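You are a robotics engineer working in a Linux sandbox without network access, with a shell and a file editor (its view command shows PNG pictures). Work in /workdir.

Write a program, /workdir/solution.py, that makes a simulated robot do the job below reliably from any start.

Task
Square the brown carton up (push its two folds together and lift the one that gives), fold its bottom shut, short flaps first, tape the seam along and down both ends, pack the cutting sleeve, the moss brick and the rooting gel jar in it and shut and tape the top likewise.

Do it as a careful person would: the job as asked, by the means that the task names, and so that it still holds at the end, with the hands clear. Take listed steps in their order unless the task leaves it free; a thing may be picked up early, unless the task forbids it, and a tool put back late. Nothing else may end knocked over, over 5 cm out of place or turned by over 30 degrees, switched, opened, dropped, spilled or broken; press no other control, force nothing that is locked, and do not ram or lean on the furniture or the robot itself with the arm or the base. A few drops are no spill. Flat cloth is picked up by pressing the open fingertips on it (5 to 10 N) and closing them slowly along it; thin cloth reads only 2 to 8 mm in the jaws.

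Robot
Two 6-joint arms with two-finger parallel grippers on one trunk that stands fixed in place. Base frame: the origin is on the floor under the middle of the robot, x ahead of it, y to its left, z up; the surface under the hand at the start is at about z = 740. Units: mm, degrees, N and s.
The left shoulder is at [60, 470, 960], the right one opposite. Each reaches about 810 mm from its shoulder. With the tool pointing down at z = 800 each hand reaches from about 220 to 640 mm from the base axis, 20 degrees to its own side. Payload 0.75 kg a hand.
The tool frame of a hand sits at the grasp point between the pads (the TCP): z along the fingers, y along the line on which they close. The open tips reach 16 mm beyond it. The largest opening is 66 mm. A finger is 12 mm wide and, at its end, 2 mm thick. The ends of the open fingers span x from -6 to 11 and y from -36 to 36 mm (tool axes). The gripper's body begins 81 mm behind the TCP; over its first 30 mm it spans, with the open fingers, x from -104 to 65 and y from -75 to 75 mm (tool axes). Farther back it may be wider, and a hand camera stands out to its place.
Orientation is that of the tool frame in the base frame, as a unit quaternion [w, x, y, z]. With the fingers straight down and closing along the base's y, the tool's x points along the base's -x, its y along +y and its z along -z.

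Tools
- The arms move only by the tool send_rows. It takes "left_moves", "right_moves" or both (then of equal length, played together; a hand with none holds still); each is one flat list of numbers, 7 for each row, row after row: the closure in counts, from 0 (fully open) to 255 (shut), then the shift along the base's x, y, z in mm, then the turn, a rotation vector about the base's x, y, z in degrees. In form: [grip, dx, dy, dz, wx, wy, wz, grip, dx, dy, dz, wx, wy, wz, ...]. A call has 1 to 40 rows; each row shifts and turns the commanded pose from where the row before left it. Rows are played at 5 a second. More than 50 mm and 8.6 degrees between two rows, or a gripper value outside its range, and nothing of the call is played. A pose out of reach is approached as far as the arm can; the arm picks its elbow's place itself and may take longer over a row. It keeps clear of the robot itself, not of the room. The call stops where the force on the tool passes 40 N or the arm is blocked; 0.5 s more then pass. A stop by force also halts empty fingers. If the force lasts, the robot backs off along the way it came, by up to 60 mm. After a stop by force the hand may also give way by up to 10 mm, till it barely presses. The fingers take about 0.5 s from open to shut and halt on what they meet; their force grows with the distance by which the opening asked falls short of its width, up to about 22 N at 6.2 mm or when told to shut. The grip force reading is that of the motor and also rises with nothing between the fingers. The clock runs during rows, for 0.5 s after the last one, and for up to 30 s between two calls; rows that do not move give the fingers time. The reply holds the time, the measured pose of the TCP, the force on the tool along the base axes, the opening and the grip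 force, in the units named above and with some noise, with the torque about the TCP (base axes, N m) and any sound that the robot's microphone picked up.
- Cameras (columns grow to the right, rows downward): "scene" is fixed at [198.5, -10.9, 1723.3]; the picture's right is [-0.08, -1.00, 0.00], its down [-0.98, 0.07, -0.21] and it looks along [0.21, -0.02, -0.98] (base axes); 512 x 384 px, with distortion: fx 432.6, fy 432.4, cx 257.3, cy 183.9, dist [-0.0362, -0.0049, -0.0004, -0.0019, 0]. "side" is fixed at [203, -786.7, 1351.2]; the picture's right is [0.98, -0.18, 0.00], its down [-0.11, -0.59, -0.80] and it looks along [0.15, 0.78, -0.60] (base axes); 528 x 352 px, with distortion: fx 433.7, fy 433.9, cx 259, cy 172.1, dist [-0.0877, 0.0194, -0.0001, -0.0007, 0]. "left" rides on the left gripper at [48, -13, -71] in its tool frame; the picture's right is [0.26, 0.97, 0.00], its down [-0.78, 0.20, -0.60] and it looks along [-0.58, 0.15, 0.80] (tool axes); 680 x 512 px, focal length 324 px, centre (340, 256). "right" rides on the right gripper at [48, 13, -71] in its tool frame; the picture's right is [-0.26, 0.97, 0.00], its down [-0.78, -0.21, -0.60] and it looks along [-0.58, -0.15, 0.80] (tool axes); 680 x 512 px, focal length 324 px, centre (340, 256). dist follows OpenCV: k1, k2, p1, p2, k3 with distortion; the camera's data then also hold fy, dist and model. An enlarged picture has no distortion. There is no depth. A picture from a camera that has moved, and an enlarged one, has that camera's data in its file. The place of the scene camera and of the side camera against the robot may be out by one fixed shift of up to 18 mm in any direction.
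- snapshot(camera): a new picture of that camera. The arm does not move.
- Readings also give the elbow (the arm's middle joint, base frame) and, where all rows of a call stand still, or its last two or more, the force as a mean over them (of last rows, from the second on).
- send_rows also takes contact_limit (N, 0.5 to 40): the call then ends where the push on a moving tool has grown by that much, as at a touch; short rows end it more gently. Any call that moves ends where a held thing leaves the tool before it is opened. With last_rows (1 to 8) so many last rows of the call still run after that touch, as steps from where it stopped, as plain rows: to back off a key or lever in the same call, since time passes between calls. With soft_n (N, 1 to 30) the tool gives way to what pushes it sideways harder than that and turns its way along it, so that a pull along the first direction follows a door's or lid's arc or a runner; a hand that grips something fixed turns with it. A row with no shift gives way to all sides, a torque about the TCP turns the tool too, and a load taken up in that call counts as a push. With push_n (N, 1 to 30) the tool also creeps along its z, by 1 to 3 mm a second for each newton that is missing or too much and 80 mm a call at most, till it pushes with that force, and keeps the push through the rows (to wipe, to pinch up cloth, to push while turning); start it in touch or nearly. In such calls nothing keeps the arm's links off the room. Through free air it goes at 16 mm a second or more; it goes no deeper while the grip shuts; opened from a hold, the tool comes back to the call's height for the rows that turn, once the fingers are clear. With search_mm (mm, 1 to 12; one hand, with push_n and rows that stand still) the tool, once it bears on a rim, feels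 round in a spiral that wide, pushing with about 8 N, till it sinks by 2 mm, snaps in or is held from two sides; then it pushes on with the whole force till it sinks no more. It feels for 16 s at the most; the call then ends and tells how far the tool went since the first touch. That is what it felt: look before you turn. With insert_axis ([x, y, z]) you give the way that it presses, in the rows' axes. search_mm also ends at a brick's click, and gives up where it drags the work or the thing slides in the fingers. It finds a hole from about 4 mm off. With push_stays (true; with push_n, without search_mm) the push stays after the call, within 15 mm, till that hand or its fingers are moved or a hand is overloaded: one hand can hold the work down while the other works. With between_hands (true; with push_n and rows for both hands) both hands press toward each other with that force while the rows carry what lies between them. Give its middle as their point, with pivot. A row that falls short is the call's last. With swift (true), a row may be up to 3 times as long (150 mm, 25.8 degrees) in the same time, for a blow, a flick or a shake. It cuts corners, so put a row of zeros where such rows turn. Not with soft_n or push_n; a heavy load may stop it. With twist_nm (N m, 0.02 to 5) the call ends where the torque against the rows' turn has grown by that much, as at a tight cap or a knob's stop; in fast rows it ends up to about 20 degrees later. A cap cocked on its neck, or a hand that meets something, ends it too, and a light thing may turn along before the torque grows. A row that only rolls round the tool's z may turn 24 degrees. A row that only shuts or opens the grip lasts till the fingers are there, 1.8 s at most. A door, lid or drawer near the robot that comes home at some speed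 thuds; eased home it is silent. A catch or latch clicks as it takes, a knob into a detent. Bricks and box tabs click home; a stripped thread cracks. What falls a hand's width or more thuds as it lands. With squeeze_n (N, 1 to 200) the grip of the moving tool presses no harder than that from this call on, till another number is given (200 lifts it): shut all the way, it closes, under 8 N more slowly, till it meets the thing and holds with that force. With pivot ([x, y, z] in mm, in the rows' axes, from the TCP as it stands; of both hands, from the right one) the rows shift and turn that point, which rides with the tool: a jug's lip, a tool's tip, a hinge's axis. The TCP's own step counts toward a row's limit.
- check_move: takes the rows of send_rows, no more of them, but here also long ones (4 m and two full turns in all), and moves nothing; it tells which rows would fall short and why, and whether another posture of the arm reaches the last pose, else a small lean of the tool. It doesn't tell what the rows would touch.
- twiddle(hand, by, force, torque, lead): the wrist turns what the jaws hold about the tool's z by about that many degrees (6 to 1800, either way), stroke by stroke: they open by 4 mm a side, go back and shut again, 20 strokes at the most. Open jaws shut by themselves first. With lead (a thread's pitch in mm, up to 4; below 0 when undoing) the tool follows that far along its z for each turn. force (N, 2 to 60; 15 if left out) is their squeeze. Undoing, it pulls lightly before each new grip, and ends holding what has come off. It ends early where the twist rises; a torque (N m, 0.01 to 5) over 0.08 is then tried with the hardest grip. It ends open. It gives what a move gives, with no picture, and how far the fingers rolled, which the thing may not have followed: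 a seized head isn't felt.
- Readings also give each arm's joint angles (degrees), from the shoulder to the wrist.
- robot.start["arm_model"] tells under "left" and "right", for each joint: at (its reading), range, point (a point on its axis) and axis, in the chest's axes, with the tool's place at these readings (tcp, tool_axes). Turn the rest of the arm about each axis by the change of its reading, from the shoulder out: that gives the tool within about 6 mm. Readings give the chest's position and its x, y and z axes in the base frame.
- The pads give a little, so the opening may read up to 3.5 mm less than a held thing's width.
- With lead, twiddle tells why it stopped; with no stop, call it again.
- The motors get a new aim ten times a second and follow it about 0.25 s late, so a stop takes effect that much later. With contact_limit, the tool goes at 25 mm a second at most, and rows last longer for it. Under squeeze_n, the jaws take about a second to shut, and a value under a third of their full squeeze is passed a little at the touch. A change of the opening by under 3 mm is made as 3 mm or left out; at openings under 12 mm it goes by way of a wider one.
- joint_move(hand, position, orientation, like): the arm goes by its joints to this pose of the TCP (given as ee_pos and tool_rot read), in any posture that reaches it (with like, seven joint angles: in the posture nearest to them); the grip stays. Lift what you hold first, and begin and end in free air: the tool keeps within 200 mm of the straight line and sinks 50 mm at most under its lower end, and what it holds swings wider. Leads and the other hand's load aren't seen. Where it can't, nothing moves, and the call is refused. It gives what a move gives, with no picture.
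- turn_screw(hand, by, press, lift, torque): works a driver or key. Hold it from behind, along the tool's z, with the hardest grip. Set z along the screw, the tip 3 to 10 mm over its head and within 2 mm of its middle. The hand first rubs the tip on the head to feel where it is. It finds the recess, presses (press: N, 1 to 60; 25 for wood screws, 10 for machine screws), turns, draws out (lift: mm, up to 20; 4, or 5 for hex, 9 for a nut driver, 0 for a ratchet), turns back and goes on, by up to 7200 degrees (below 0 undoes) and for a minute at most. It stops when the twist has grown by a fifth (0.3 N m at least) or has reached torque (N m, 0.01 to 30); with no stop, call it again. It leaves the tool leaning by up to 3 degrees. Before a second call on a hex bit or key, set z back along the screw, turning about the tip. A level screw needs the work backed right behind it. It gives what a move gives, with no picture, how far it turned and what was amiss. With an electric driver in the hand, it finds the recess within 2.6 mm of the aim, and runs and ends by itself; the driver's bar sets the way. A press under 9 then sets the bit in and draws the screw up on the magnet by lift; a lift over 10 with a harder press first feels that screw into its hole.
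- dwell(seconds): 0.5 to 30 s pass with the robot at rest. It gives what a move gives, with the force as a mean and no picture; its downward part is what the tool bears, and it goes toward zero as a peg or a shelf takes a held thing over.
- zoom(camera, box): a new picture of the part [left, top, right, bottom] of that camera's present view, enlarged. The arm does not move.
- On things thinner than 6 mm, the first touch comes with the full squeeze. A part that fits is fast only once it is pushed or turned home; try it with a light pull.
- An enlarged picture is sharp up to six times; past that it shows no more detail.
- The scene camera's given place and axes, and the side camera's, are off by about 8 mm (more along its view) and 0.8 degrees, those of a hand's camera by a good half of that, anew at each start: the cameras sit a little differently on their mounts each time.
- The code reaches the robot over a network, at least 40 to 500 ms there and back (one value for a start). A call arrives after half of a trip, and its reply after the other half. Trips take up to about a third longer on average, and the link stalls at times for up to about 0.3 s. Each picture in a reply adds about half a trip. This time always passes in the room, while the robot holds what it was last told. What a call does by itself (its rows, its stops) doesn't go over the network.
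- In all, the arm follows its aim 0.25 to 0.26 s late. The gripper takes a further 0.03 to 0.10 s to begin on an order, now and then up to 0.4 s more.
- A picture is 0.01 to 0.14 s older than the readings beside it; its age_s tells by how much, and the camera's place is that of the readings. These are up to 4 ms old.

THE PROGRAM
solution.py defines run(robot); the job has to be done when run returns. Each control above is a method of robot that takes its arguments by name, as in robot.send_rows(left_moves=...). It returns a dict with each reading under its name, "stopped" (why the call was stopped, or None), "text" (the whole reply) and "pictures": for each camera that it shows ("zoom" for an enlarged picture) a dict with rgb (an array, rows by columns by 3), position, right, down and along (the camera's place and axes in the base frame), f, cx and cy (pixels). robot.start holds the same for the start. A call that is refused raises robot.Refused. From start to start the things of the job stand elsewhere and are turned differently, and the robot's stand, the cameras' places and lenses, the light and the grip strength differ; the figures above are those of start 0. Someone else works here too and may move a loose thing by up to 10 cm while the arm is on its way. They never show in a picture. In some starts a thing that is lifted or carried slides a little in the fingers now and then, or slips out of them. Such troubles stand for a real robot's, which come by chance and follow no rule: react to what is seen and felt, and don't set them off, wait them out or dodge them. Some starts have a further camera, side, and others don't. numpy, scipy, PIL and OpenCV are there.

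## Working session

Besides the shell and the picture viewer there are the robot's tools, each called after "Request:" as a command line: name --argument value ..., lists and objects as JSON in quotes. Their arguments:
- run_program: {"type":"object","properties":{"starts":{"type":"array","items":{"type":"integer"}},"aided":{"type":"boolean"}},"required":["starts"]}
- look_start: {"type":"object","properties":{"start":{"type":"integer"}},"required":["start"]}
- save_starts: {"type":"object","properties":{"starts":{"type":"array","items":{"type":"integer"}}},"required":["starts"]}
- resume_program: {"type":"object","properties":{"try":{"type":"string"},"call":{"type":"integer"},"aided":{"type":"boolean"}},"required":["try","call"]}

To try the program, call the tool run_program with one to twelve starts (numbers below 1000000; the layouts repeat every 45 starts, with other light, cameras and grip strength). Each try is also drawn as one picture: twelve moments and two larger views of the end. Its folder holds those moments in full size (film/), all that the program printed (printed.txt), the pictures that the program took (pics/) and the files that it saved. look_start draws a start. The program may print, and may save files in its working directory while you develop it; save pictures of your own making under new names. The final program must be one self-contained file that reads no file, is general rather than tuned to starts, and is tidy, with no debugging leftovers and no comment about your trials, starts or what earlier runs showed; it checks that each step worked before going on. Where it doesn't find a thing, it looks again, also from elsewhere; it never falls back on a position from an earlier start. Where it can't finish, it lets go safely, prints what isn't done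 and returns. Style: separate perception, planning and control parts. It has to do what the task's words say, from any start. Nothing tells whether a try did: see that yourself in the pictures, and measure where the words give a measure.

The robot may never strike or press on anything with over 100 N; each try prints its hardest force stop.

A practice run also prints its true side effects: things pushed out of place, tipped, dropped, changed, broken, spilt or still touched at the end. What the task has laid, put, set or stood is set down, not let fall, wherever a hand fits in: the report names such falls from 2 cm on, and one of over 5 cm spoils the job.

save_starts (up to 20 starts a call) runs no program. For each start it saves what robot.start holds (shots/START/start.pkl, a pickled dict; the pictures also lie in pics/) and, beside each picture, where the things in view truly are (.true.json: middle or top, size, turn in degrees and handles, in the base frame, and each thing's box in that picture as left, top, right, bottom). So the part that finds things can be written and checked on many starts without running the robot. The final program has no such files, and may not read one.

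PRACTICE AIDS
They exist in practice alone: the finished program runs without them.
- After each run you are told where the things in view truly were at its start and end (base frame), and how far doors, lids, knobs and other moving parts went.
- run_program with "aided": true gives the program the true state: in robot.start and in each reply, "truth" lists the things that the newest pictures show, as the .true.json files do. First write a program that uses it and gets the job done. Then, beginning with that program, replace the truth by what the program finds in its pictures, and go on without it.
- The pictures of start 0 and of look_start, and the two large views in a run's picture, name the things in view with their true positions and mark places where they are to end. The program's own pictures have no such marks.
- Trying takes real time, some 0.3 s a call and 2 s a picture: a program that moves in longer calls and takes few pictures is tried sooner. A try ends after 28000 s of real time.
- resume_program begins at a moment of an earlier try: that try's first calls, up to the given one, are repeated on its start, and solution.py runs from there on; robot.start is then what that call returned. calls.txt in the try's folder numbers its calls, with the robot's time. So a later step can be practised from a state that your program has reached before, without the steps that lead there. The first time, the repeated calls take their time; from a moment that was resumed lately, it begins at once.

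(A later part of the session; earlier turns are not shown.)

```bash
cd /workdir && cat prog/00_head.py prog/10_geometry.py prog/20_arm.py prog/30_things.py
```

```text
"""Square a flat carton up, shut and tape its bottom, pack three goods in it, shut and tape its top.

Parts: geometry, models (arms and things), perception, planning, control, and the job itself.
Units are mm, degrees and N, in the robot's base frame unless a name says otherwise.
"""
import itertools
import re
from collections import namedtuple

import cv2
import numpy as np
from numpy.linalg import norm
from scipy.spatial.transform import Rotation

HANDS = ("left", "right")
SIDE = {"left": 1, "right": -1}
OTHER = {"left": "right", "right": "left"}
OPEN, SHUT = 0, 255
JAW = 66.0
TIP = 16.0
TABLE = 740.0


class Setback(Exception):
    """A step did not go as planned; it may be tried again."""


class Unreachable(Setback):
    """The arm cannot take a pose, or finds no free way to it."""


class Stopped(Setback):
    """The robot ended a move early."""


class GiveUp(Exception):
    """The job cannot be finished."""


# ======================================================================================
# Geometry
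# ======================================================================================

def vec(*values):
    return np.array(values, float)


def unit(v):
    v = np.asarray(v, float)
    return v / (norm(v, axis=-1, keepdims=True) + 1e-12)


def sind(angle):
    return np.sin(np.radians(angle))


def cosd(angle):
    return np.cos(np.radians(angle))


def atand(y, x):
    return np.degrees(np.arctan2(y, x))


def wrap(angle, period=360.0):
    return (angle + period / 2) % period - period / 2


def heading(azimuth, elevation=0.0):
    return vec(cosd(azimuth) * cosd(elevation), sind(azimuth) * cosd(elevation), sind(elevation))


def about_axis(axis, angle):
    i, j = (axis + 1) % 3, (axis + 2) % 3
    R = np.zeros(np.shape(angle) + (3, 3))
    R[..., axis, axis] = 1
    R[..., i, i] = R[..., j, j] = cosd(angle)
    R[..., j, i] = sind(angle)
    R[..., i, j] = -R[..., j, i]
    return R


def Rx(angle):
    return about_axis(0, angle)


def Ry(angle):
    return about_axis(1, angle)


def Rz(angle):
    return about_axis(2, angle)


def rotation(vector):
    return cv2.Rodrigues(np.radians(np.asarray(vector, float)))[0]


def rotation_vector(R):
    return Rotation.from_matrix(R).as_rotvec(degrees=True)


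def frame(z, x):
    """The axes whose z is `z` and whose x is nearest to `x`."""
    z = unit(z)
    x = unit(np.asarray(x, float) - z * np.dot(x, z))
    return np.c_[x, np.cross(z, x), z]


def up(height):
    return vec(0, 0, height)


DOWN = frame([0, 0, -1], [-1, 0, 0])
RING = np.array([heading(angle) for angle in range(0, 360, 15)])
CUBE = np.array(list(itertools.product((-1.0, 1.0), repeat=3)))


class Boxes:
    """A set of oriented boxes, each given by its centre, axes and half sizes."""

    def __init__(self, parts=()):
        parts = list(parts)
        self.centre = np.array([p[0] for p in parts], float).reshape(-1, 3)
        self.axes = np.array([p[1] for p in parts], float).reshape(-1, 3, 3)
        self.half = np.array([p[2] for p in parts], float).reshape(-1, 3)

    def __iter__(self):
        return zip(self.centre, self.axes, self.half)

    def __add__(self, other):
        return Boxes([*self, *other])

    def placed(self, position, R):
        return Boxes(zip(self.centre @ R.T + position, R @ self.axes, self.half))

    def points(self, index, local):
        """Points given by box number and coordinates that run from -1 to 1."""
        return self.centre[index] + np.einsum("nij,nj->ni", self.axes[index], local * self.half[index])

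    def corners(self):
        return self.centre[:, None] + (CUBE * self.half[:, None]) @ self.axes.transpose(0, 2, 1)

    def distance(self, points):
        """Signed distance of each point from the nearest box."""
        flat = points.reshape(-1, 3)
        excess = np.abs((flat - self.centre[:, None]) @ self.axes) - self.half[:, None]
        each = norm(np.maximum(excess, 0), axis=2) + np.minimum(excess.max(2), 0)
        return each.min(0, initial=np.inf).reshape(points.shape[:-1])

    def hits(self, eye, points):
        """Where the ray from `eye` through each point first meets a box; 1 is at the point."""
        origin = (eye - self.centre)[:, None] @ self.axes
        way = (points - eye) @ self.axes
        way[np.abs(way) < 1e-9] = 1e-9
        a, b = (-self.half[:, None] - origin) / way, (self.half[:, None] - origin) / way
        near, far = np.minimum(a, b).max(2), np.maximum(a, b).min(2)
        return np.where((near < far) & (far > 0), near, np.inf).min(0, initial=np.inf)


def block(low, high):
    """One box between two corners, square to the axes."""
    low, high = vec(*low), vec(*high)
    return Boxes([((low + high) / 2, np.eye(3), (high - low) / 2)])


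def robust_fit(residuals, x, prior, spread, rounds=3):
    """Gauss-Newton with Cauchy weights; `residuals` are in units of their own noise."""
    x = x.copy()
    for _ in range(rounds):
        r = residuals(x)
        J = np.array([(residuals(x + 0.01 * step) - r) * 100 for step in np.diag(spread)]).T
        shift = np.zeros(len(x))
        for _ in range(4):
            weighted = J.T / (1 + (r + J @ shift) ** 2)
            shift = np.linalg.solve(weighted @ J + np.eye(len(x)), -weighted @ r - (x - prior) / spread)
        x += shift * spread
    return x


def climb(score, x, steps, halvings=4):
    """Pattern search for a local maximum; gives the best point and its score."""
    x, steps, best = np.array(x, float), np.array(steps, float), score(x)
    for _ in range(halvings):
        for _ in range(25):
            before = best
            for step in np.diag(steps)[steps > 0]:
                for trial in (x + step, x - step):
                    value = score(trial)
                    if value > best:
                        x, best = trial, value
                        break
            if best == before:
                break
        steps /= 2
    return x, best


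# ======================================================================================
# Models: the arms
# ======================================================================================

class Arm:
    """Kinematics of one arm. Joint angles are always those that the motors read.

    `errors` holds what lies between the readings and the truth: joint offsets, the camera's
    mount, the arm's base, and each joint's give under the arm's weight.
    """

    UPPER, CRANK, FORE, HAND = np.hypot(300, 60), atand(60, 300), 300.0, 199.8
    LOW = vec(-170, -100, 32, -172, 20, -172)
    HIGH = vec(170, 66, 172, 172, 123, 172)
    ERROR_SPREAD = np.r_[0.7, 0.7, 1.0, 2.5, 2.5, 2.5, 4, 4, 4, 0.5, 0.5, 0.5,
                         4, 4, 8, 0.4, 0.4, 0.4, 0.01, 0.6, 0.6, 1.0, 1.0, 0.01]

    def __init__(self, hand, start):
        self.hand, self.mirror = hand, -SIDE[hand]
        self.shoulder = vec(*start["chest position"]) + start["arm_model"][hand]["point"][1]
        self.errors = np.zeros(24)
        picture = start["pictures"][hand]
        p, R = self.nominal(self.reading(start))
        self.eye = (picture["position"] - p) @ R
        self.eye_axes = R.T @ frame(picture["along"], picture["right"])

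    def reading(self, reply):
        return np.delete(vec(*reply[self.hand + "_joint angles"]), 2)

    def links(self, q):
        """Elbow, wrist, and the axes of base, forearm and tool of the ideal arm."""
        base = Rz(self.mirror * q[..., 0])
        elbow = self.shoulder + (base @ Ry(q[..., 1] + self.CRANK))[..., 2] * self.UPPER
        fore = base @ Ry(q[..., 1] + q[..., 2]) @ Rz(self.mirror * q[..., 3])
        tool = fore @ Ry(q[..., 4]) @ Rz(self.mirror * q[..., 5])
        return elbow, elbow + fore[..., 2] * self.FORE, base, fore, tool

    def nominal(self, q):
        _, wrist, _, _, tool = self.links(q)
        return wrist + tool[..., 2] * self.HAND, tool

    def solve(self, p, R):
        """Joint angles of the ideal arm for a tool pose, elbow up and wrist bent forward."""
        w = p - R[:, 2] * self.HAND - self.shoulder
        cosine = (w @ w - self.UPPER ** 2 - self.FORE ** 2) / (2 * self.UPPER * self.FORE)
        if abs(cosine) > 1:
            raise Unreachable(f"the {self.hand} arm does not reach {p.round()}")
        bend = np.degrees(np.arccos(cosine))
        rise = atand(norm(w[:2]), w[2]) - atand(self.FORE * sind(bend), self.UPPER + self.FORE * cosine)
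        swing = atand(w[1], w[0])
        M = (Rz(swing) @ Ry(rise + bend)).T @ R
        return vec(self.mirror * swing, rise - self.CRANK, bend + self.CRANK,
                   self.mirror * atand(M[1, 2], M[0, 2]), atand(norm(M[:2, 2]), M[2, 2]),
                   self.mirror * atand(M[2, 1], -M[2, 0]))

    def levers(self, q):
        """The share of the arm's weight that each joint bears."""
        elbow, wrist, base, fore, tool = self.links(q)
        hand = wrist + tool[..., 2] * 100

        def lever(axis, reach):
            return (axis[..., 1] * reach[..., 0] - axis[..., 0] * reach[..., 1]) / 400

        none = np.zeros(q.shape[:-1])
        return np.stack([none, lever(base[..., 1], 0.4 * elbow + 0.6 * hand - self.shoulder),
                         lever(base[..., 1], 0.7 * (hand - elbow)),
                         lever(fore[..., 2] * self.mirror, hand - wrist),
                         lever(fore[..., 1], hand - wrist), none], axis=-1)

    def pose(self, q, errors=None):
        """Where the tool truly is at these readings."""
        e = self.errors if errors is None else errors
        p, R = self.nominal(q + e[:6] + e[18:] * self.levers(q))
        tilt = rotation(e[15:18])
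        return (p - self.shoulder) @ tilt.T + self.shoulder + e[12:15], tilt @ R

    def mount(self, errors=None):
        e = self.errors if errors is None else errors
        return self.eye + e[6:9], rotation(e[9:12]) @ self.eye_axes

    def camera(self, q, errors=None):
        (p, R), (eye, axes) = self.pose(q, errors), self.mount(errors)
        return p + R @ eye, R @ axes

    def joints(self, p, R):
        """The readings at which the tool truly has this pose."""
        e = self.errors
        tilt = rotation(e[15:18])
        q = self.solve((p - self.shoulder - e[12:15]) @ tilt + self.shoulder, tilt.T @ R)
        q = q - e[:6] - e[18:] * self.levers(q - e[:6])
        if (q < self.LOW).any() or (q > self.HIGH).any():
            raise Unreachable(f"the {self.hand} arm's joints do not allow {p.round()}")
        return q

    def balls(self, q, opening):
        """Spheres that cover the arm in each posture of `q`: their centres and radii."""
        jaw = opening / 2
        finger = [(2, 1, 10, 6), (2, 4, -3, 9)]
        finger += [(s * x, *rest) for s in (-1, 1) for x, *rest in ((8, 8, -20, 10), (15, 12, -40, 11), (19, 14, -62, 13))]
        hand = [(x, s * (jaw + out), z, r) for s in (-1, 1) for x, out, z, r in finger]
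        hand += [(8, y, -96, 23) for y in (-56, -28, 0, 28, 56)]
        hand += [(0, 0, -130, 32), (0, 0, -165, 32), (0, 0, -200, 38), (-40, 0, -128, 20),
                 (-66, 0, -116, 26), (-86, 0, -128, 27), (*self.eye[:2] + [4, 0], -86, 18), (35, 0, -110, 18)]
        hand = np.array(hand)
        p, R = self.pose(q)
        elbow = self.links(q + self.errors[:6])[0]
        wrist = p - R[:, :, 2] * self.HAND
        share = np.linspace(0, 0.86, 7)[:, None]
        centres = [p[:, None] + hand[:, :3] @ R.transpose(0, 2, 1),
                   elbow[:, None] + share * (wrist - elbow)[:, None],
                   elbow[:, None] + share[1:5] * (self.shoulder - elbow)[:, None]]
        return np.concatenate(centres, axis=1), np.r_[hand[:, 3], 50, [38] * 6, [45] * 4]


# ======================================================================================
# Models: the things
# ======================================================================================

class Carton:
    """A state of the carton.

    Its own x runs along the long walls, y across them and z to the end called upper. Walls and
    flaps are numbered round the tube from the long wall at -y. `shear` is the angle between
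    two walls, and a flap's angle is 0 in line with its wall and 90 when shut.
    """

    LONG, SHORT, FLAP, CARD, RIM, LOW_RIM = 220.0, 150.0, 76.0, 3.5, 50.5, 47.0
    DOWN, CREASED = 87.0, 38.0
    X, Y, Z, YAW, LEAN, SHEAR, UPPER, LOWER = 0, 1, 2, 3, slice(4, 6), 6, slice(7, 11), slice(11, 15)

    def __init__(self, lying, state):
        self.lying, self.state = lying, np.array(state, float)
        self.place, self.yaw, self.shear = self.state[:3], self.state[self.YAW], self.state[self.SHEAR]
        self.upper, self.lower = self.state[self.UPPER], self.state[self.LOWER]
        self.slant = self.SHORT * heading(self.shear)
        self.R = rotation([*self.state[self.LEAN], 0]) @ Rz(self.yaw) @ Rx(90 * lying)
        self.centre = self.place + self.R @ self.slant / 2 * lying

    @classmethod
    def flat(cls, x, y, yaw):
        """Flat on the table; (x, y) is the middle of the wall that lies lowest."""
        return cls(True, [x, y, TABLE + cls.CARD, yaw, 0, 0, 2] + [0] * 8)

    @classmethod
    def standing(cls, x, y, yaw):
        """Squared, and standing on its open flaps."""
        return cls(False, [x, y, TABLE + cls.RIM + cls.FLAP, yaw, 0, 0, 84] + [0] * 8)

    @classmethod
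    def on_its_side(cls, x, y, yaw):
        """Shut at its upper end, and lying on a long wall."""
        return cls(True, [x, y, TABLE + cls.CARD, yaw, 0, 0, 90] + [90] * 4 + [0] * 4)

    @classmethod
    def upright(cls, x, y, yaw):
        """Standing on its shut bottom."""
        return cls(False, [x, y, TABLE + cls.RIM + cls.CARD, yaw, 0, 0, 90] + [0] * 4 + [90] * 4)

    def at(self, x, y, z):
        return self.centre + self.R @ vec(x, y, z)

    def facing(self, yaw):
        """The same standing carton, numbered from whichever long wall brings its yaw nearest to `yaw`."""
        turns = round((yaw - self.yaw) / 180)
        return self.changed(yaw=self.yaw + 180 * turns, upper=np.roll(self.upper, 2 * turns), lower=np.roll(self.lower, 2 * turns))

    def changed(self, **values):
        state = self.state.copy()
        for name, value in values.items():
            state[getattr(self, name.upper())] = value
        return Carton(self.lying, state)

    def folds(self):
        """The four creases between the walls, at half height."""
        first = -vec(self.LONG, 0, 0) / 2 - self.slant / 2
        steps = [vec(0, 0, 0), vec(self.LONG, 0, 0), vec(self.LONG, 0, 0) + self.slant, self.slant]
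        return self.centre + (first + steps) @ self.R.T

    def boxes(self):
        """Twelve panels: each wall, followed by its upper and its lower flap."""
        folds, axis, parts = self.folds(), self.R[:, 2], []
        for i in range(4):
            a, b = folds[i], folds[(i + 1) % 4]
            along, middle, half = unit(b - a), (a + b) / 2, norm(b - a) / 2
            inward, rim = np.cross(axis, along), (self.RIM, self.LOW_RIM)[i % 2]
            parts.append((middle - inward * self.CARD / 2, np.c_[along, axis, inward], (half, rim, self.CARD / 2)))
            for end, angle in ((axis, self.upper[i]), (-axis, self.lower[i])):
                out = end * cosd(angle) + inward * sind(angle)
                face = inward * cosd(angle) - end * sind(angle)
                parts.append((middle + end * rim + out * self.FLAP / 2 - face * self.CARD / 2,
                              np.c_[along, out, face], (half - 3, self.FLAP / 2, self.CARD / 2)))
        return Boxes(parts)


def disc(x, y, radius, *heights):
    return np.vstack([RING * radius + (x, y, z) for z in heights])


class Gun(namedtuple("Gun", "p R")):
    """The tape gun. Its origin is where the handle is gripped, x runs toward the head, z along the roll."""

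    ROLLER, ROLLER_RADIUS, HALF_WIDTH = vec(217, -32, 0), 13.0, 29.0
    HUB = vec(114.5, 27, 25)
    HANDLE = CUBE * (66, 9.5, 14) - (12, 0, 0)
    RED = (HANDLE, disc(*HUB[:2], 37, 25))
    ORANGE = (disc(*HUB[:2], 51.5, -25, 25), disc(*ROLLER[:2], 13.5, -24, 24),
              np.vstack([disc(152, 61, 1, -24, 24), disc(226, -23, 1, -24, 24)]))

    def at(self, local):
        return self.p + local @ self.R.T

    def carried(self, p, R):
        """In the base frame, if this is the gun's pose in a tool at `p` and `R`."""
        return Gun(p + R @ self.p, R @ self.R)

    def boxes(self):
        parts = block((-79, -11, -15), (56, 11, 15)) + block((56, -26, -29), (167, 80, 29))
        return (parts + block((167, -47, -29), (232, 45, 29))).placed(self.p, self.R)


class Good(namedtuple("Good", "name size place yaw")):
    """One of the things to pack, lying with `size` along its x, y and z; `place` is under its middle."""

    SIZES = {"cutting sleeve": (140, 42, 38), "moss brick": (85, 52, 32), "rooting gel jar": (48, 48, 40)}

    @property
    def round(self):
        return self.name.endswith("jar")

    @property
    def top(self):
        return self.place + up(self.size[2])

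    def boxes(self):
        return Boxes([(self.place + up(self.size[2] / 2), Rz(self.yaw), vec(*self.size) / 2)])


class Bound(namedtuple("Bound", "middle facing")):
    """A straight border of the free table top."""

    def room(self, points):
        """How far these points lie inside it."""
        return (self.middle - points) @ heading(self.facing)
```

```bash
cd /workdir && cat prog/40_view.py prog/42_carton.py prog/44_goods.py
```

```text
# ======================================================================================
# Perception: pictures, and how a model is compared with them
# ======================================================================================

FINGER = np.array([(x, y, 17.5) for x in (-2.5, 9.5) for y in (-0.7, 2)]
                  + [(x, y, -56) for x in (-37, 27.5) for y in (8, 26)])


def table_white(rgb):
    """The log colour of the table top, which is the commonest light grey in a picture."""
    tone = np.log(cv2.blur(rgb, (5, 5))[::4, ::4].reshape(-1, 3) + 4.0)
    u, v, level = chroma(tone)
    grey = (level > np.log(70)) & (np.abs(u) < 0.2) & (np.abs(v) < 0.2) & (u + v < 0.3)
    if grey.sum() < 200:
        return np.full(3, np.nan)
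    counts, us, vs = np.histogram2d(u[grey], v[grey], bins=40, range=[[-0.2, 0.2]] * 2)
    i, j = np.unravel_index(cv2.GaussianBlur(counts, (0, 0), 1.2).argmax(), counts.shape)
    return np.median(tone[grey & (np.hypot(u - us[i] - 0.005, v - vs[j] - 0.005) < 0.03)], axis=0)


def chroma(tone):
    """Red against green, green against blue, and the level, of colours in log units."""
    return tone[..., 0] - tone[..., 1], tone[..., 1] - tone[..., 2], tone[..., 1]


def is_card(tone):
    u, v, level = chroma(tone)
    return (u > 0.08) & (v > 0.09) & (v < 2.4 * u) & (u < 0.55) & (u < 1.25 * v) & (level > -1.7)


def is_warm(tone, low, high, saturation):
    """Whether a colour's hue lies in a range that runs from 0 for red to 1 for yellow."""
    green, blue = np.exp(tone[..., 1] - tone[..., 0]), np.exp(tone[..., 2] - tone[..., 0])
    return (1 - blue > saturation) & (green - blue > low * (1 - blue)) & (green - blue < high * (1 - blue))


def is_red(tone):
    return is_warm(tone, -0.2, 0.3, 0.33)


def is_orange(tone):
    return is_warm(tone, 0.3, 0.66, 0.42)


def is_yellow(tone):
    return is_warm(tone, 0.57, 0.95, 0.17)


def is_green(tone):
    u, v, _ = chroma(tone)
    return (u < -0.06) & (v > 0.2)


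def is_grey(tone):
    u, v, level = chroma(tone)
    return (np.hypot(u, v) < 0.13) & (level > -1.2)


class View:
    """One picture of a hand's camera, with the camera's true place."""

    def __init__(self, picture, arm, q, opening, other_arm):
        self.rgb, self.arm, self.q = picture["rgb"], arm, q
        self.focal, self.centre = picture["f"], vec(picture["cx"], picture["cy"]) - 0.5
        self.size = vec(*self.rgb.shape[1::-1])
        self.image = cv2.GaussianBlur(self.rgb.astype(np.float32), (0, 0), 0.7)
        self.white = table_white(self.rgb)
        self.eye, self.axes = arm.camera(q)
        self.hidden = np.zeros(self.rgb.shape[:2], np.uint8)
        p, R = arm.pose(q)
        bodies = [p + ((FINGER + (0, opening / 2, 0)) * (1, side, 1)) @ R.T for side in (-1, 1)]
        bodies += [centre + 1.2 * radius * RING @ frame(centre - self.eye, self.axes[:, 0]).T
                   for centre, radius in zip(*other_arm) if self.depth(centre) > 2 * radius]
        for body in bodies:
            cv2.fillConvexPoly(self.hidden, cv2.convexHull(self.project(body).round().astype(np.int32)), 1)

    def depth(self, points):
        return (points - self.eye) @ self.axes[:, 2]

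    def project(self, points, camera=None):
        eye, axes = camera or (self.eye, self.axes)
        local = (points - eye) @ axes
        return self.centre + self.focal * local[..., :2] / np.maximum(local[..., 2:], 5)

    def ray(self, pixels):
        flat = (pixels - self.centre) / self.focal
        return np.concatenate([flat, np.ones_like(flat[..., :1])], axis=-1) @ self.axes.T

    def sample(self, pixels):
        return cv2.remap(self.image, pixels.astype(np.float32), None, cv2.INTER_LINEAR,
                         borderMode=cv2.BORDER_REPLICATE)

    def tone(self, colours):
        return np.log(colours + 4) - self.white.astype(np.float32)

    def shows(self, pixels):
        """Whether these pixels lie in the picture and show something else than the robot."""
        inside = ((pixels > 1) & (pixels < self.size - 2)).all(axis=-1)
        column, row = np.moveaxis(np.where(inside[..., None], pixels + 0.5, 0).astype(int), -1, 0)
        return inside & (self.hidden[row, column] == 0)

    def votes(self, belongs, shrink):
        """A smaller map: 1 where the colour belongs to a thing, -1 where not, 0 where unknown."""
        tone = self.tone(self.image)
        fine = np.where(belongs(tone), 1, np.where(tone[..., 1] > -1.5, -1, 0)) * (1 - self.hidden)
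        return cv2.resize(fine.astype(np.float32), None, fx=1 / shrink, fy=1 / shrink, interpolation=cv2.INTER_AREA)

    def tally(self, votes, bodies):
        """The sum of the votes that some convex bodies, each given by points, cover."""
        mask = np.zeros(votes.shape, np.uint8)
        for body in bodies:
            polygon = ((self.project(body) + 0.5) * votes.shape[1] / self.size[0] - 0.5) * 16
            cv2.fillConvexPoly(mask, cv2.convexHull(polygon.astype(np.int32)), 1, shift=4)
        return float(np.vdot(votes, mask))


class Edges(namedtuple("Edges", "panel local pixel normal outer")):
    """Points on the edges of panels, and where they are in one picture."""

    def chosen(self, which, offset=0.0):
        moved = self._replace(pixel=self.pixel + self.normal * np.reshape(offset, (-1, 1)))
        return Edges(*(field[which] for field in moved))

    def misfit(self, boxes, view, camera=None):
        """How far, in pixels across each edge, the model lies from these points."""
        return ((view.project(boxes.points(self.panel, self.local), camera) - self.pixel) * self.normal).sum(1)


def visible_edges(boxes, view, spacing=8.0):
    """The edges of thin panels that a view should show, with normals that point off the panel."""
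    panel, local, tangent, outward = [], [], [], []
    for i, (centre, axes, half) in enumerate(boxes):
        facing = np.sign((view.eye - centre) @ axes[:, 2])
        for run, side in itertools.product((0, 1), (-1, 1)):
            count = max(2, int(2 * half[run] / spacing))
            points = np.full((count, 3), facing)
            points[:, run], points[:, 1 - run] = (np.arange(count) + 0.5) / count * 2 - 1, side
            local.append(points)
            panel += [i] * count
            tangent += [axes[:, run]] * count
            outward += [axes[:, 1 - run] * side] * count
    panel, local, tangent, outward = np.array(panel), np.vstack(local), np.array(tangent), np.array(outward)
    points = boxes.points(panel, local)
    pixel, distance = view.project(points), norm(points - view.eye, axis=1)
    normal = unit(view.project(points + tangent) - pixel)[:, ::-1] * (1, -1)
    width = ((view.project(points + outward) - pixel) * normal).sum(1)
    normal *= np.sign(width)[:, None]

    def gap(probe):
        return (boxes.hits(view.eye, probe) - 1) * distance

    def clear(mm):
        return np.isinf(gap(view.eye + view.ray(pixel + normal * (mm * view.focal / distance)[:, None])))

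    seen = view.shows(pixel) & (view.depth(points) > 30) & (np.abs(width) * distance > 0.2 * view.focal)
    seen &= (gap(points - 0.3 * outward) > -0.8) & (gap(points - 5 * outward) > -0.8)
    seen &= np.abs(gap(points + 1.5 * outward)) > 0.4
    return Edges(panel, local, pixel, normal, clear(9) & clear(18)).chosen(seen)


def profiles(view, edges, offsets):
    """Colours across each edge point, and whether the picture shows them."""
    pixels = edges.pixel[:, None] + edges.normal[:, None] * offsets[:, None]
    along = edges.normal[:, None, ::-1] * (1, -1)
    return sum(view.sample(pixels + along * k) for k in (-1.5, 0, 1.5)) / 3, view.shows(pixels)


def nearest_outline(view, edges, reach):
    """Move outer edge points to the nearest place where card gives way to the table."""
    if not len(edges.panel):
        return edges
    offsets = np.arange(-reach - 6, reach + 7.0)
    colours, shown = profiles(view, edges, offsets)
    tone = view.tone(colours)
    u, v, level = chroma(tone)
    card = is_card(tone) & shown
    grey = ~card & shown & (level > -0.9) & (np.hypot(u, v) < 0.2)

    def at(array, k):
        return array[:, 6 + k:len(offsets) - 6 + k]

    border = at(card, -6) & at(card, -3) & at(card, 0) & ~at(card, 1) & (at(grey, 3) | at(grey, 5) | at(grey, 6))
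    nearest = np.where(border, np.abs(offsets[6:-6]), np.inf).argmin(1)
    return edges.chosen(border.any(1) & edges.outer, offsets[6 + nearest] + 0.5)


def contrast(colours):
    """The strength of the change at each place of the profiles, mostly of its hue."""
    change = (colours[:, 2:] - colours[:, :-2]) / (colours[:, :6].mean((1, 2))[:, None, None] + 10)
    level = change.mean(2)
    return np.pad(np.sqrt(level ** 2 + 4 * ((change - level[..., None]) ** 2).mean(2)), ((0, 0), (1, 1)))


def nearest_edges(view, edges, reach):
    """Move edge points to the first clear step in the picture, coming from their panel."""
    if not len(edges.panel):
        return edges
    offsets = np.arange(-reach - 3, reach + 3.1, 0.5)
    colours, shown = profiles(view, edges, offsets)
    strength = contrast(colours)
    middle = strength[:, 6:-6]
    peak = (middle >= strength[:, 5:-7]) & (middle > strength[:, 7:-5])
    peak &= (middle > 0.035) & (middle > 0.35 * middle.max(1, keepdims=True))
    i, j = np.arange(len(peak)), peak.argmax(1) + 6
    before, top, after = strength[i, j - 1], strength[i, j], strength[i, j + 1]
    offset = offsets[j] + 0.25 * (before - after) / np.minimum(before - 2 * top + after, -1e-9)
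    tone = view.tone(colours)
    return edges.chosen(peak.any(1) & shown.all(1) & is_card(tone[i, j - 5]) & (tone[:, -1, 1] > -1.9), offset)


def fit_to_edges(views, scene, x, spread, reaches, prior=None):
    """Refine `x`; `scene(x)` gives the panels and a camera pose (or None) for each view.

    Also gives, for each view, the share of the model's edge points that the picture bears out.
    """
    prior = x if prior is None else prior
    for reach in reaches:
        boxes, cameras = scene(x)
        for view, camera in zip(views, cameras):
            view.eye, view.axes = camera or (view.eye, view.axes)
        expected = [visible_edges(boxes, view) for view in views]
        search = nearest_outline if reach > 6 else nearest_edges
        found = [search(view, edges, reach) for view, edges in zip(views, expected)]

        def residuals(trial):
            boxes, cameras = scene(trial)
            misfits = [edges.misfit(boxes, view, camera) for edges, view, camera in zip(found, views, cameras)]
            return np.concatenate(misfits) / max(0.5, reach / 5)

        x = robust_fit(residuals, x, prior, spread, rounds=2)
    boxes, cameras = scene(x)
    shares = [(np.abs(edges.misfit(boxes, view, camera)) < 1.3).sum() / max(len(wanted.panel), 1)
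              for edges, wanted, view, camera in zip(found, expected, views, cameras)]
    return x, np.array(shares)


# ======================================================================================
# Perception: the carton, and the arms' errors against it
# ======================================================================================

def silhouette_score(views):
    """A function that tells which share of the card in the views a carton state explains."""
    votes = [view.votes(is_card, 4) for view in views]
    total = sum(np.maximum(vote, 0).sum() for vote in votes) + 1

    def score(carton):
        panels = carton.boxes().corners()
        return sum(view.tally(vote, panels) for view, vote in zip(views, votes)) / total

    return score


def search_carton(views, guess, reach, yaws):
    """The best place for a carton shaped like `guess`, within `reach` of it and turned by `yaws`."""
    score = silhouette_score(views)

    def placed(x):
        return guess.changed(x=x[0], y=x[1], yaw=x[2])

    shifts = np.arange(-(reach // 50), reach // 50 + 1) * 50
    trials = [vec(*guess.place[:2], guess.yaw) + step for step in itertools.product(shifts, shifts, yaws)]
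    trials.sort(key=lambda x: -score(placed(x)))
    peaks = [climb(lambda x: score(placed(x)), x, (20, 20, 10)) for x in trials[:3]]
    best, value = max(peaks, key=lambda peak: peak[1])
    return placed(best), value


def fit_carton(views, guess, reach=50, yaws=(-20, 0, 20)):
    """The state of the carton, starting from a guess at it, and the share of its edges that the views bear out."""
    carton, _ = search_carton(views, guess, reach, yaws)
    score = silhouette_score(views)
    steps = np.r_[6, 6, 0, 3, 0, 0, 8 * carton.lying, [0] * 8]
    state, _ = climb(lambda state: score(Carton(guess.lying, state)), carton.state, steps, 3)
    spread = np.r_[10, 10, 1.5, 5, 0.5, 0.5, 6, [2 if carton.lying else 10] * 4, [2] * 4]
    state, shares = fit_to_edges(views, lambda state: (Carton(guess.lying, state).boxes(), [None] * len(views)),
                                 state, spread, (12, 6, 4, 2.5))
    return Carton(guess.lying, state), shares.mean()


def calibrate(views, carton):
    """Fit both arms' errors and the flat carton's place to the views; tells how well each agrees."""
    arms = {view.arm.hand: view.arm for view in views}

    def split(x):
        return carton.changed(x=x[0], y=x[1], yaw=x[2]), dict(zip(arms, x[3:].reshape(-1, 24)))

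    def scene(x):
        flat, errors = split(x)
        return flat.boxes(), [view.arm.camera(view.q, errors[view.arm.hand]) for view in views]

    x = np.concatenate([[*carton.place[:2], carton.yaw], *(arm.errors for arm in arms.values())])
    prior = np.r_[x[:3], np.zeros(len(x) - 3)]
    spread = np.concatenate([[40, 40, 8], *(Arm.ERROR_SPREAD for _ in arms)])
    x, shares = fit_to_edges(views, scene, x, spread, (50, 35, 20, 10, 5, 3, 2.5), prior)
    carton, errors = split(x)
    for hand, arm in arms.items():
        arm.errors = errors[hand]
    return carton, shares


# ======================================================================================
# Perception: the goods and the tape gun
# ======================================================================================

class Plan:
    """What several views show on a level plane, as a map seen from above."""

    CELL, TURN = 2.0, 6

    def __init__(self, views, middle, reach, screens=None):
        steps = np.arange(-reach, reach + 1, self.CELL)
        self.points = middle + np.stack(np.meshgrid(steps, steps, [0.0], indexing="ij"), axis=-1)[:, :, 0]
        self.tones, self.shown = [], []
        for view in views:
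            pixels = view.project(self.points)
            shown = view.shows(pixels) & (unit(view.eye - self.points)[..., 2] > 0.5) & (view.depth(self.points) > 40)
            if screens is not None:
                shown &= (screens.hits(view.eye, self.points.reshape(-1, 3)) > 1).reshape(shown.shape)
            self.tones.append(view.tone(view.sample(pixels)))
            self.shown.append(cv2.erode(shown.astype(np.uint8), np.ones((3, 3))).astype(np.float32))
        self.count = sum(self.shown)

    def mean(self, maps):
        """The mean over the views that show each cell."""
        return sum(each * shown for each, shown in zip(maps, self.shown)) / np.maximum(self.count, 1)

    def share(self, belongs):
        return self.mean(belongs(tone) for tone in self.tones)

    def edges(self):
        """For each direction, how clearly the colour changes that way: from 0 to 1."""
        tensors = []
        for tone, shown in zip(self.tones, self.shown):
            channels = np.dstack(chroma(tone)) * np.float32((1.5, 1.0, 1.0))
            gx, gy = (cv2.Sobel(channels, cv2.CV_32F, *order, scale=1 / 8) for order in ((0, 1), (1, 0)))
            a, b = (gx * gx - gy * gy).sum(2), 2 * (gx * gy).sum(2)
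            power = np.hypot(a, b) + 1e-12
            grain = max(0.008, 5 * np.sqrt(np.median(power[shown > 0]))) if shown.any() else 1.0
            tensors.append((a / power, b / power, np.sqrt(power) / (np.sqrt(power) + grain)))
        return [self.mean(strength * np.maximum(a * np.float32(cosd(2 * angle)) + b * np.float32(sind(2 * angle)), 0) ** 2
                          for a, b, strength in tensors) for angle in range(0, 180, self.TURN)]

    def cell(self, points):
        return (points[..., :2] - self.points[0, 0, :2]) / self.CELL

    def value(self, array, points):
        """A map's values at some points, interpolated."""
        cells = self.cell(points).reshape(1, -1, 2)[..., ::-1].astype(np.float32)
        return cv2.remap(array, cells, None, cv2.INTER_LINEAR)[0]


def find_bounds(views):
    """Where the free table top ends: at its near and left edge, and at the foot of the leaflet.

    Each bound is a straight border with bare table on one side, given by its middle and the way it faces.
    """
    plan = Plan(views, vec(480, 130, TABLE), 480)
    edges, bare, (x, y, _) = plan.edges(), plan.share(is_grey), np.moveaxis(plan.points, -1, 0)

    def rate(facing, length, allowed):
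        normal = heading(facing)[:2]
        inside = np.roll(bare, np.round(normal * 7).astype(int), axis=(0, 1))
        evidence = cv2.dilate(edges[round(facing / Plan.TURN) % len(edges)], np.ones((3, 3))) * inside
        half = int(length / 2 / Plan.CELL)
        line = np.zeros((2 * half + 1,) * 2, np.float32)
        cv2.line(line, *(np.round(half + s * half * normal * (1, -1)).astype(int).tolist() for s in (-1, 1)), 1)
        score = cv2.filter2D(evidence.astype(np.float32), -1, line / line.sum(), borderType=cv2.BORDER_CONSTANT) * allowed
        return score.max(), Bound(plan.points.reshape(-1, 3)[score.argmax()], facing)

    return [max((rate(facing + turn, length, allowed) for turn in range(-20, 21, 2)), key=lambda found: found[0])
            for facing, length, allowed in ((180, 400, x < 360), (90, 300, y > 280), (0, 420, (x > 520) & (x < 860)))]


def top_outline(size, is_round):
    """The top face of a good: four stretches of outline points with their normals, and points within."""
    if is_round:
        sides = [[(heading(a) * size[0] / 2, a) for a in range(k, k + 90, 12)] for k in range(0, 360, 90)]
    else:
        sides = [[(Rz(90 * k) @ vec(size[k % 2] / 2, t * size[1 - k % 2] / 2, 0), 90 * k)
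                  for t in np.linspace(-0.85, 0.85, size[1 - k % 2] // 9)] for k in range(4)]
    return sides, np.array([point * scale for side in sides for point, _ in side[::2] for scale in (0.5, 0.85)])


def find_good(name, size, views, middle, reach, screens=None):
    """The best match for a good lying with `size` near `middle`, which is on its floor, and its score."""
    good = Good(name, size, middle, 0.0)
    margin = int(norm(size[:2]) / 2 / Plan.CELL) + 2
    plan = Plan(views, good.top, reach + margin * Plan.CELL, screens)
    colour = plan.share({"cutting sleeve": is_grey, "moss brick": is_green}.get(name, is_yellow))
    edges, (sides, within) = plan.edges(), top_outline(size, good.round)
    wide = [cv2.dilate(each, np.ones((2, 2))) for each in edges]

    def rate(read, maps, yaw):
        """`read` gives a map's value at an offset from the good's middle."""
        along = [np.mean([read(maps[round((angle + yaw) / Plan.TURN) % len(maps)], Rz(yaw) @ point)
                          for point, angle in side], axis=0) for side in sides]
        filled = np.mean([read(colour, point) for point in within @ Rz(yaw).T], axis=0)
        return np.prod(np.add(along, 0.02), axis=0) ** 0.25 * np.minimum(filled / 0.6, 1)

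    def everywhere(array, offset):
        i, j = margin + np.round(offset[:2] / Plan.CELL).astype(int)
        return array[i:i + len(array) - 2 * margin, j:j + len(array) - 2 * margin]

    yaws = [0] if good.round else range(0, 180, 3)
    scores = np.array([rate(everywhere, wide, yaw) for yaw in yaws])
    k, i, j = np.unravel_index(scores.argmax(), scores.shape)
    best, score = climb(lambda x: rate(lambda array, offset: plan.value(array, x + offset)[0], edges, x[2]),
                        [*plan.points[i + margin, j + margin, :2], yaws[k]], (1, 1, 0 if good.round else 1), 2)
    return good._replace(place=vec(*best[:2], middle[2]), yaw=best[2]), score


def gun_score(views, shrink):
    """A function that tells how well a pose of the gun explains the views; 1 is perfectly."""
    maps = [(view, view.votes(is_red, shrink), view.votes(lambda tone: is_red(tone) | is_orange(tone), shrink))
            for view in views]
    totals = [(1.0 * (red != 0).astype(np.float32)) for _, red, _ in maps]

    def score(gun, relative=False):
        reds, oranges = [gun.at(body) for body in Gun.RED], [gun.at(body) for body in Gun.ORANGE]
        total = 0.0
        for (view, red, both), known in zip(maps, totals):
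            shown = reds[:1 + ((view.eye - gun.at(Gun.HUB)) @ gun.R[:, 2] > 0)]
            total += view.tally(known if relative else red, shown) + view.tally(known if relative else both, reds + oranges)
        return total

    return score


def find_gun(views):
    """The gun lying on its plate anywhere in the views, and how well it matches them."""

    def lying(x):
        """`x` is the place of the hub and the gun's yaw."""
        return Gun(vec(*x[:2], TABLE + Gun.HALF_WIDTH) - Rz(x[2]) @ (Gun.HUB * (1, 1, 0)), Rz(x[2]))

    trials = []
    for view in views:
        red = (is_red(view.tone(view.image)) & (view.hidden == 0)).astype(np.uint8)
        _, _, stats, centres = cv2.connectedComponentsWithStats(red)
        for i in np.argsort(-stats[1:, cv2.CC_STAT_AREA])[:2] + 1:
            ray = view.ray(centres[i])
            hub = view.eye + ray * (TABLE + 54 - view.eye[2]) / min(ray[2], -0.1)
            trials += [vec(*hub[:2], yaw) for yaw in range(-180, 180, 15)]
    if not trials:
        return None, 0.0
    coarse, fine = gun_score(views, 4), gun_score(views, 2)
    best = max(trials, key=lambda x: coarse(lying(x)))
    best, _ = climb(lambda x: coarse(lying(x)), best, (10, 10, 6), 3)
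    best, score = climb(lambda x: fine(lying(x)), best, (2, 2, 1), 3)
    return lying(best), score / max(fine(lying(best), relative=True), 1)
```

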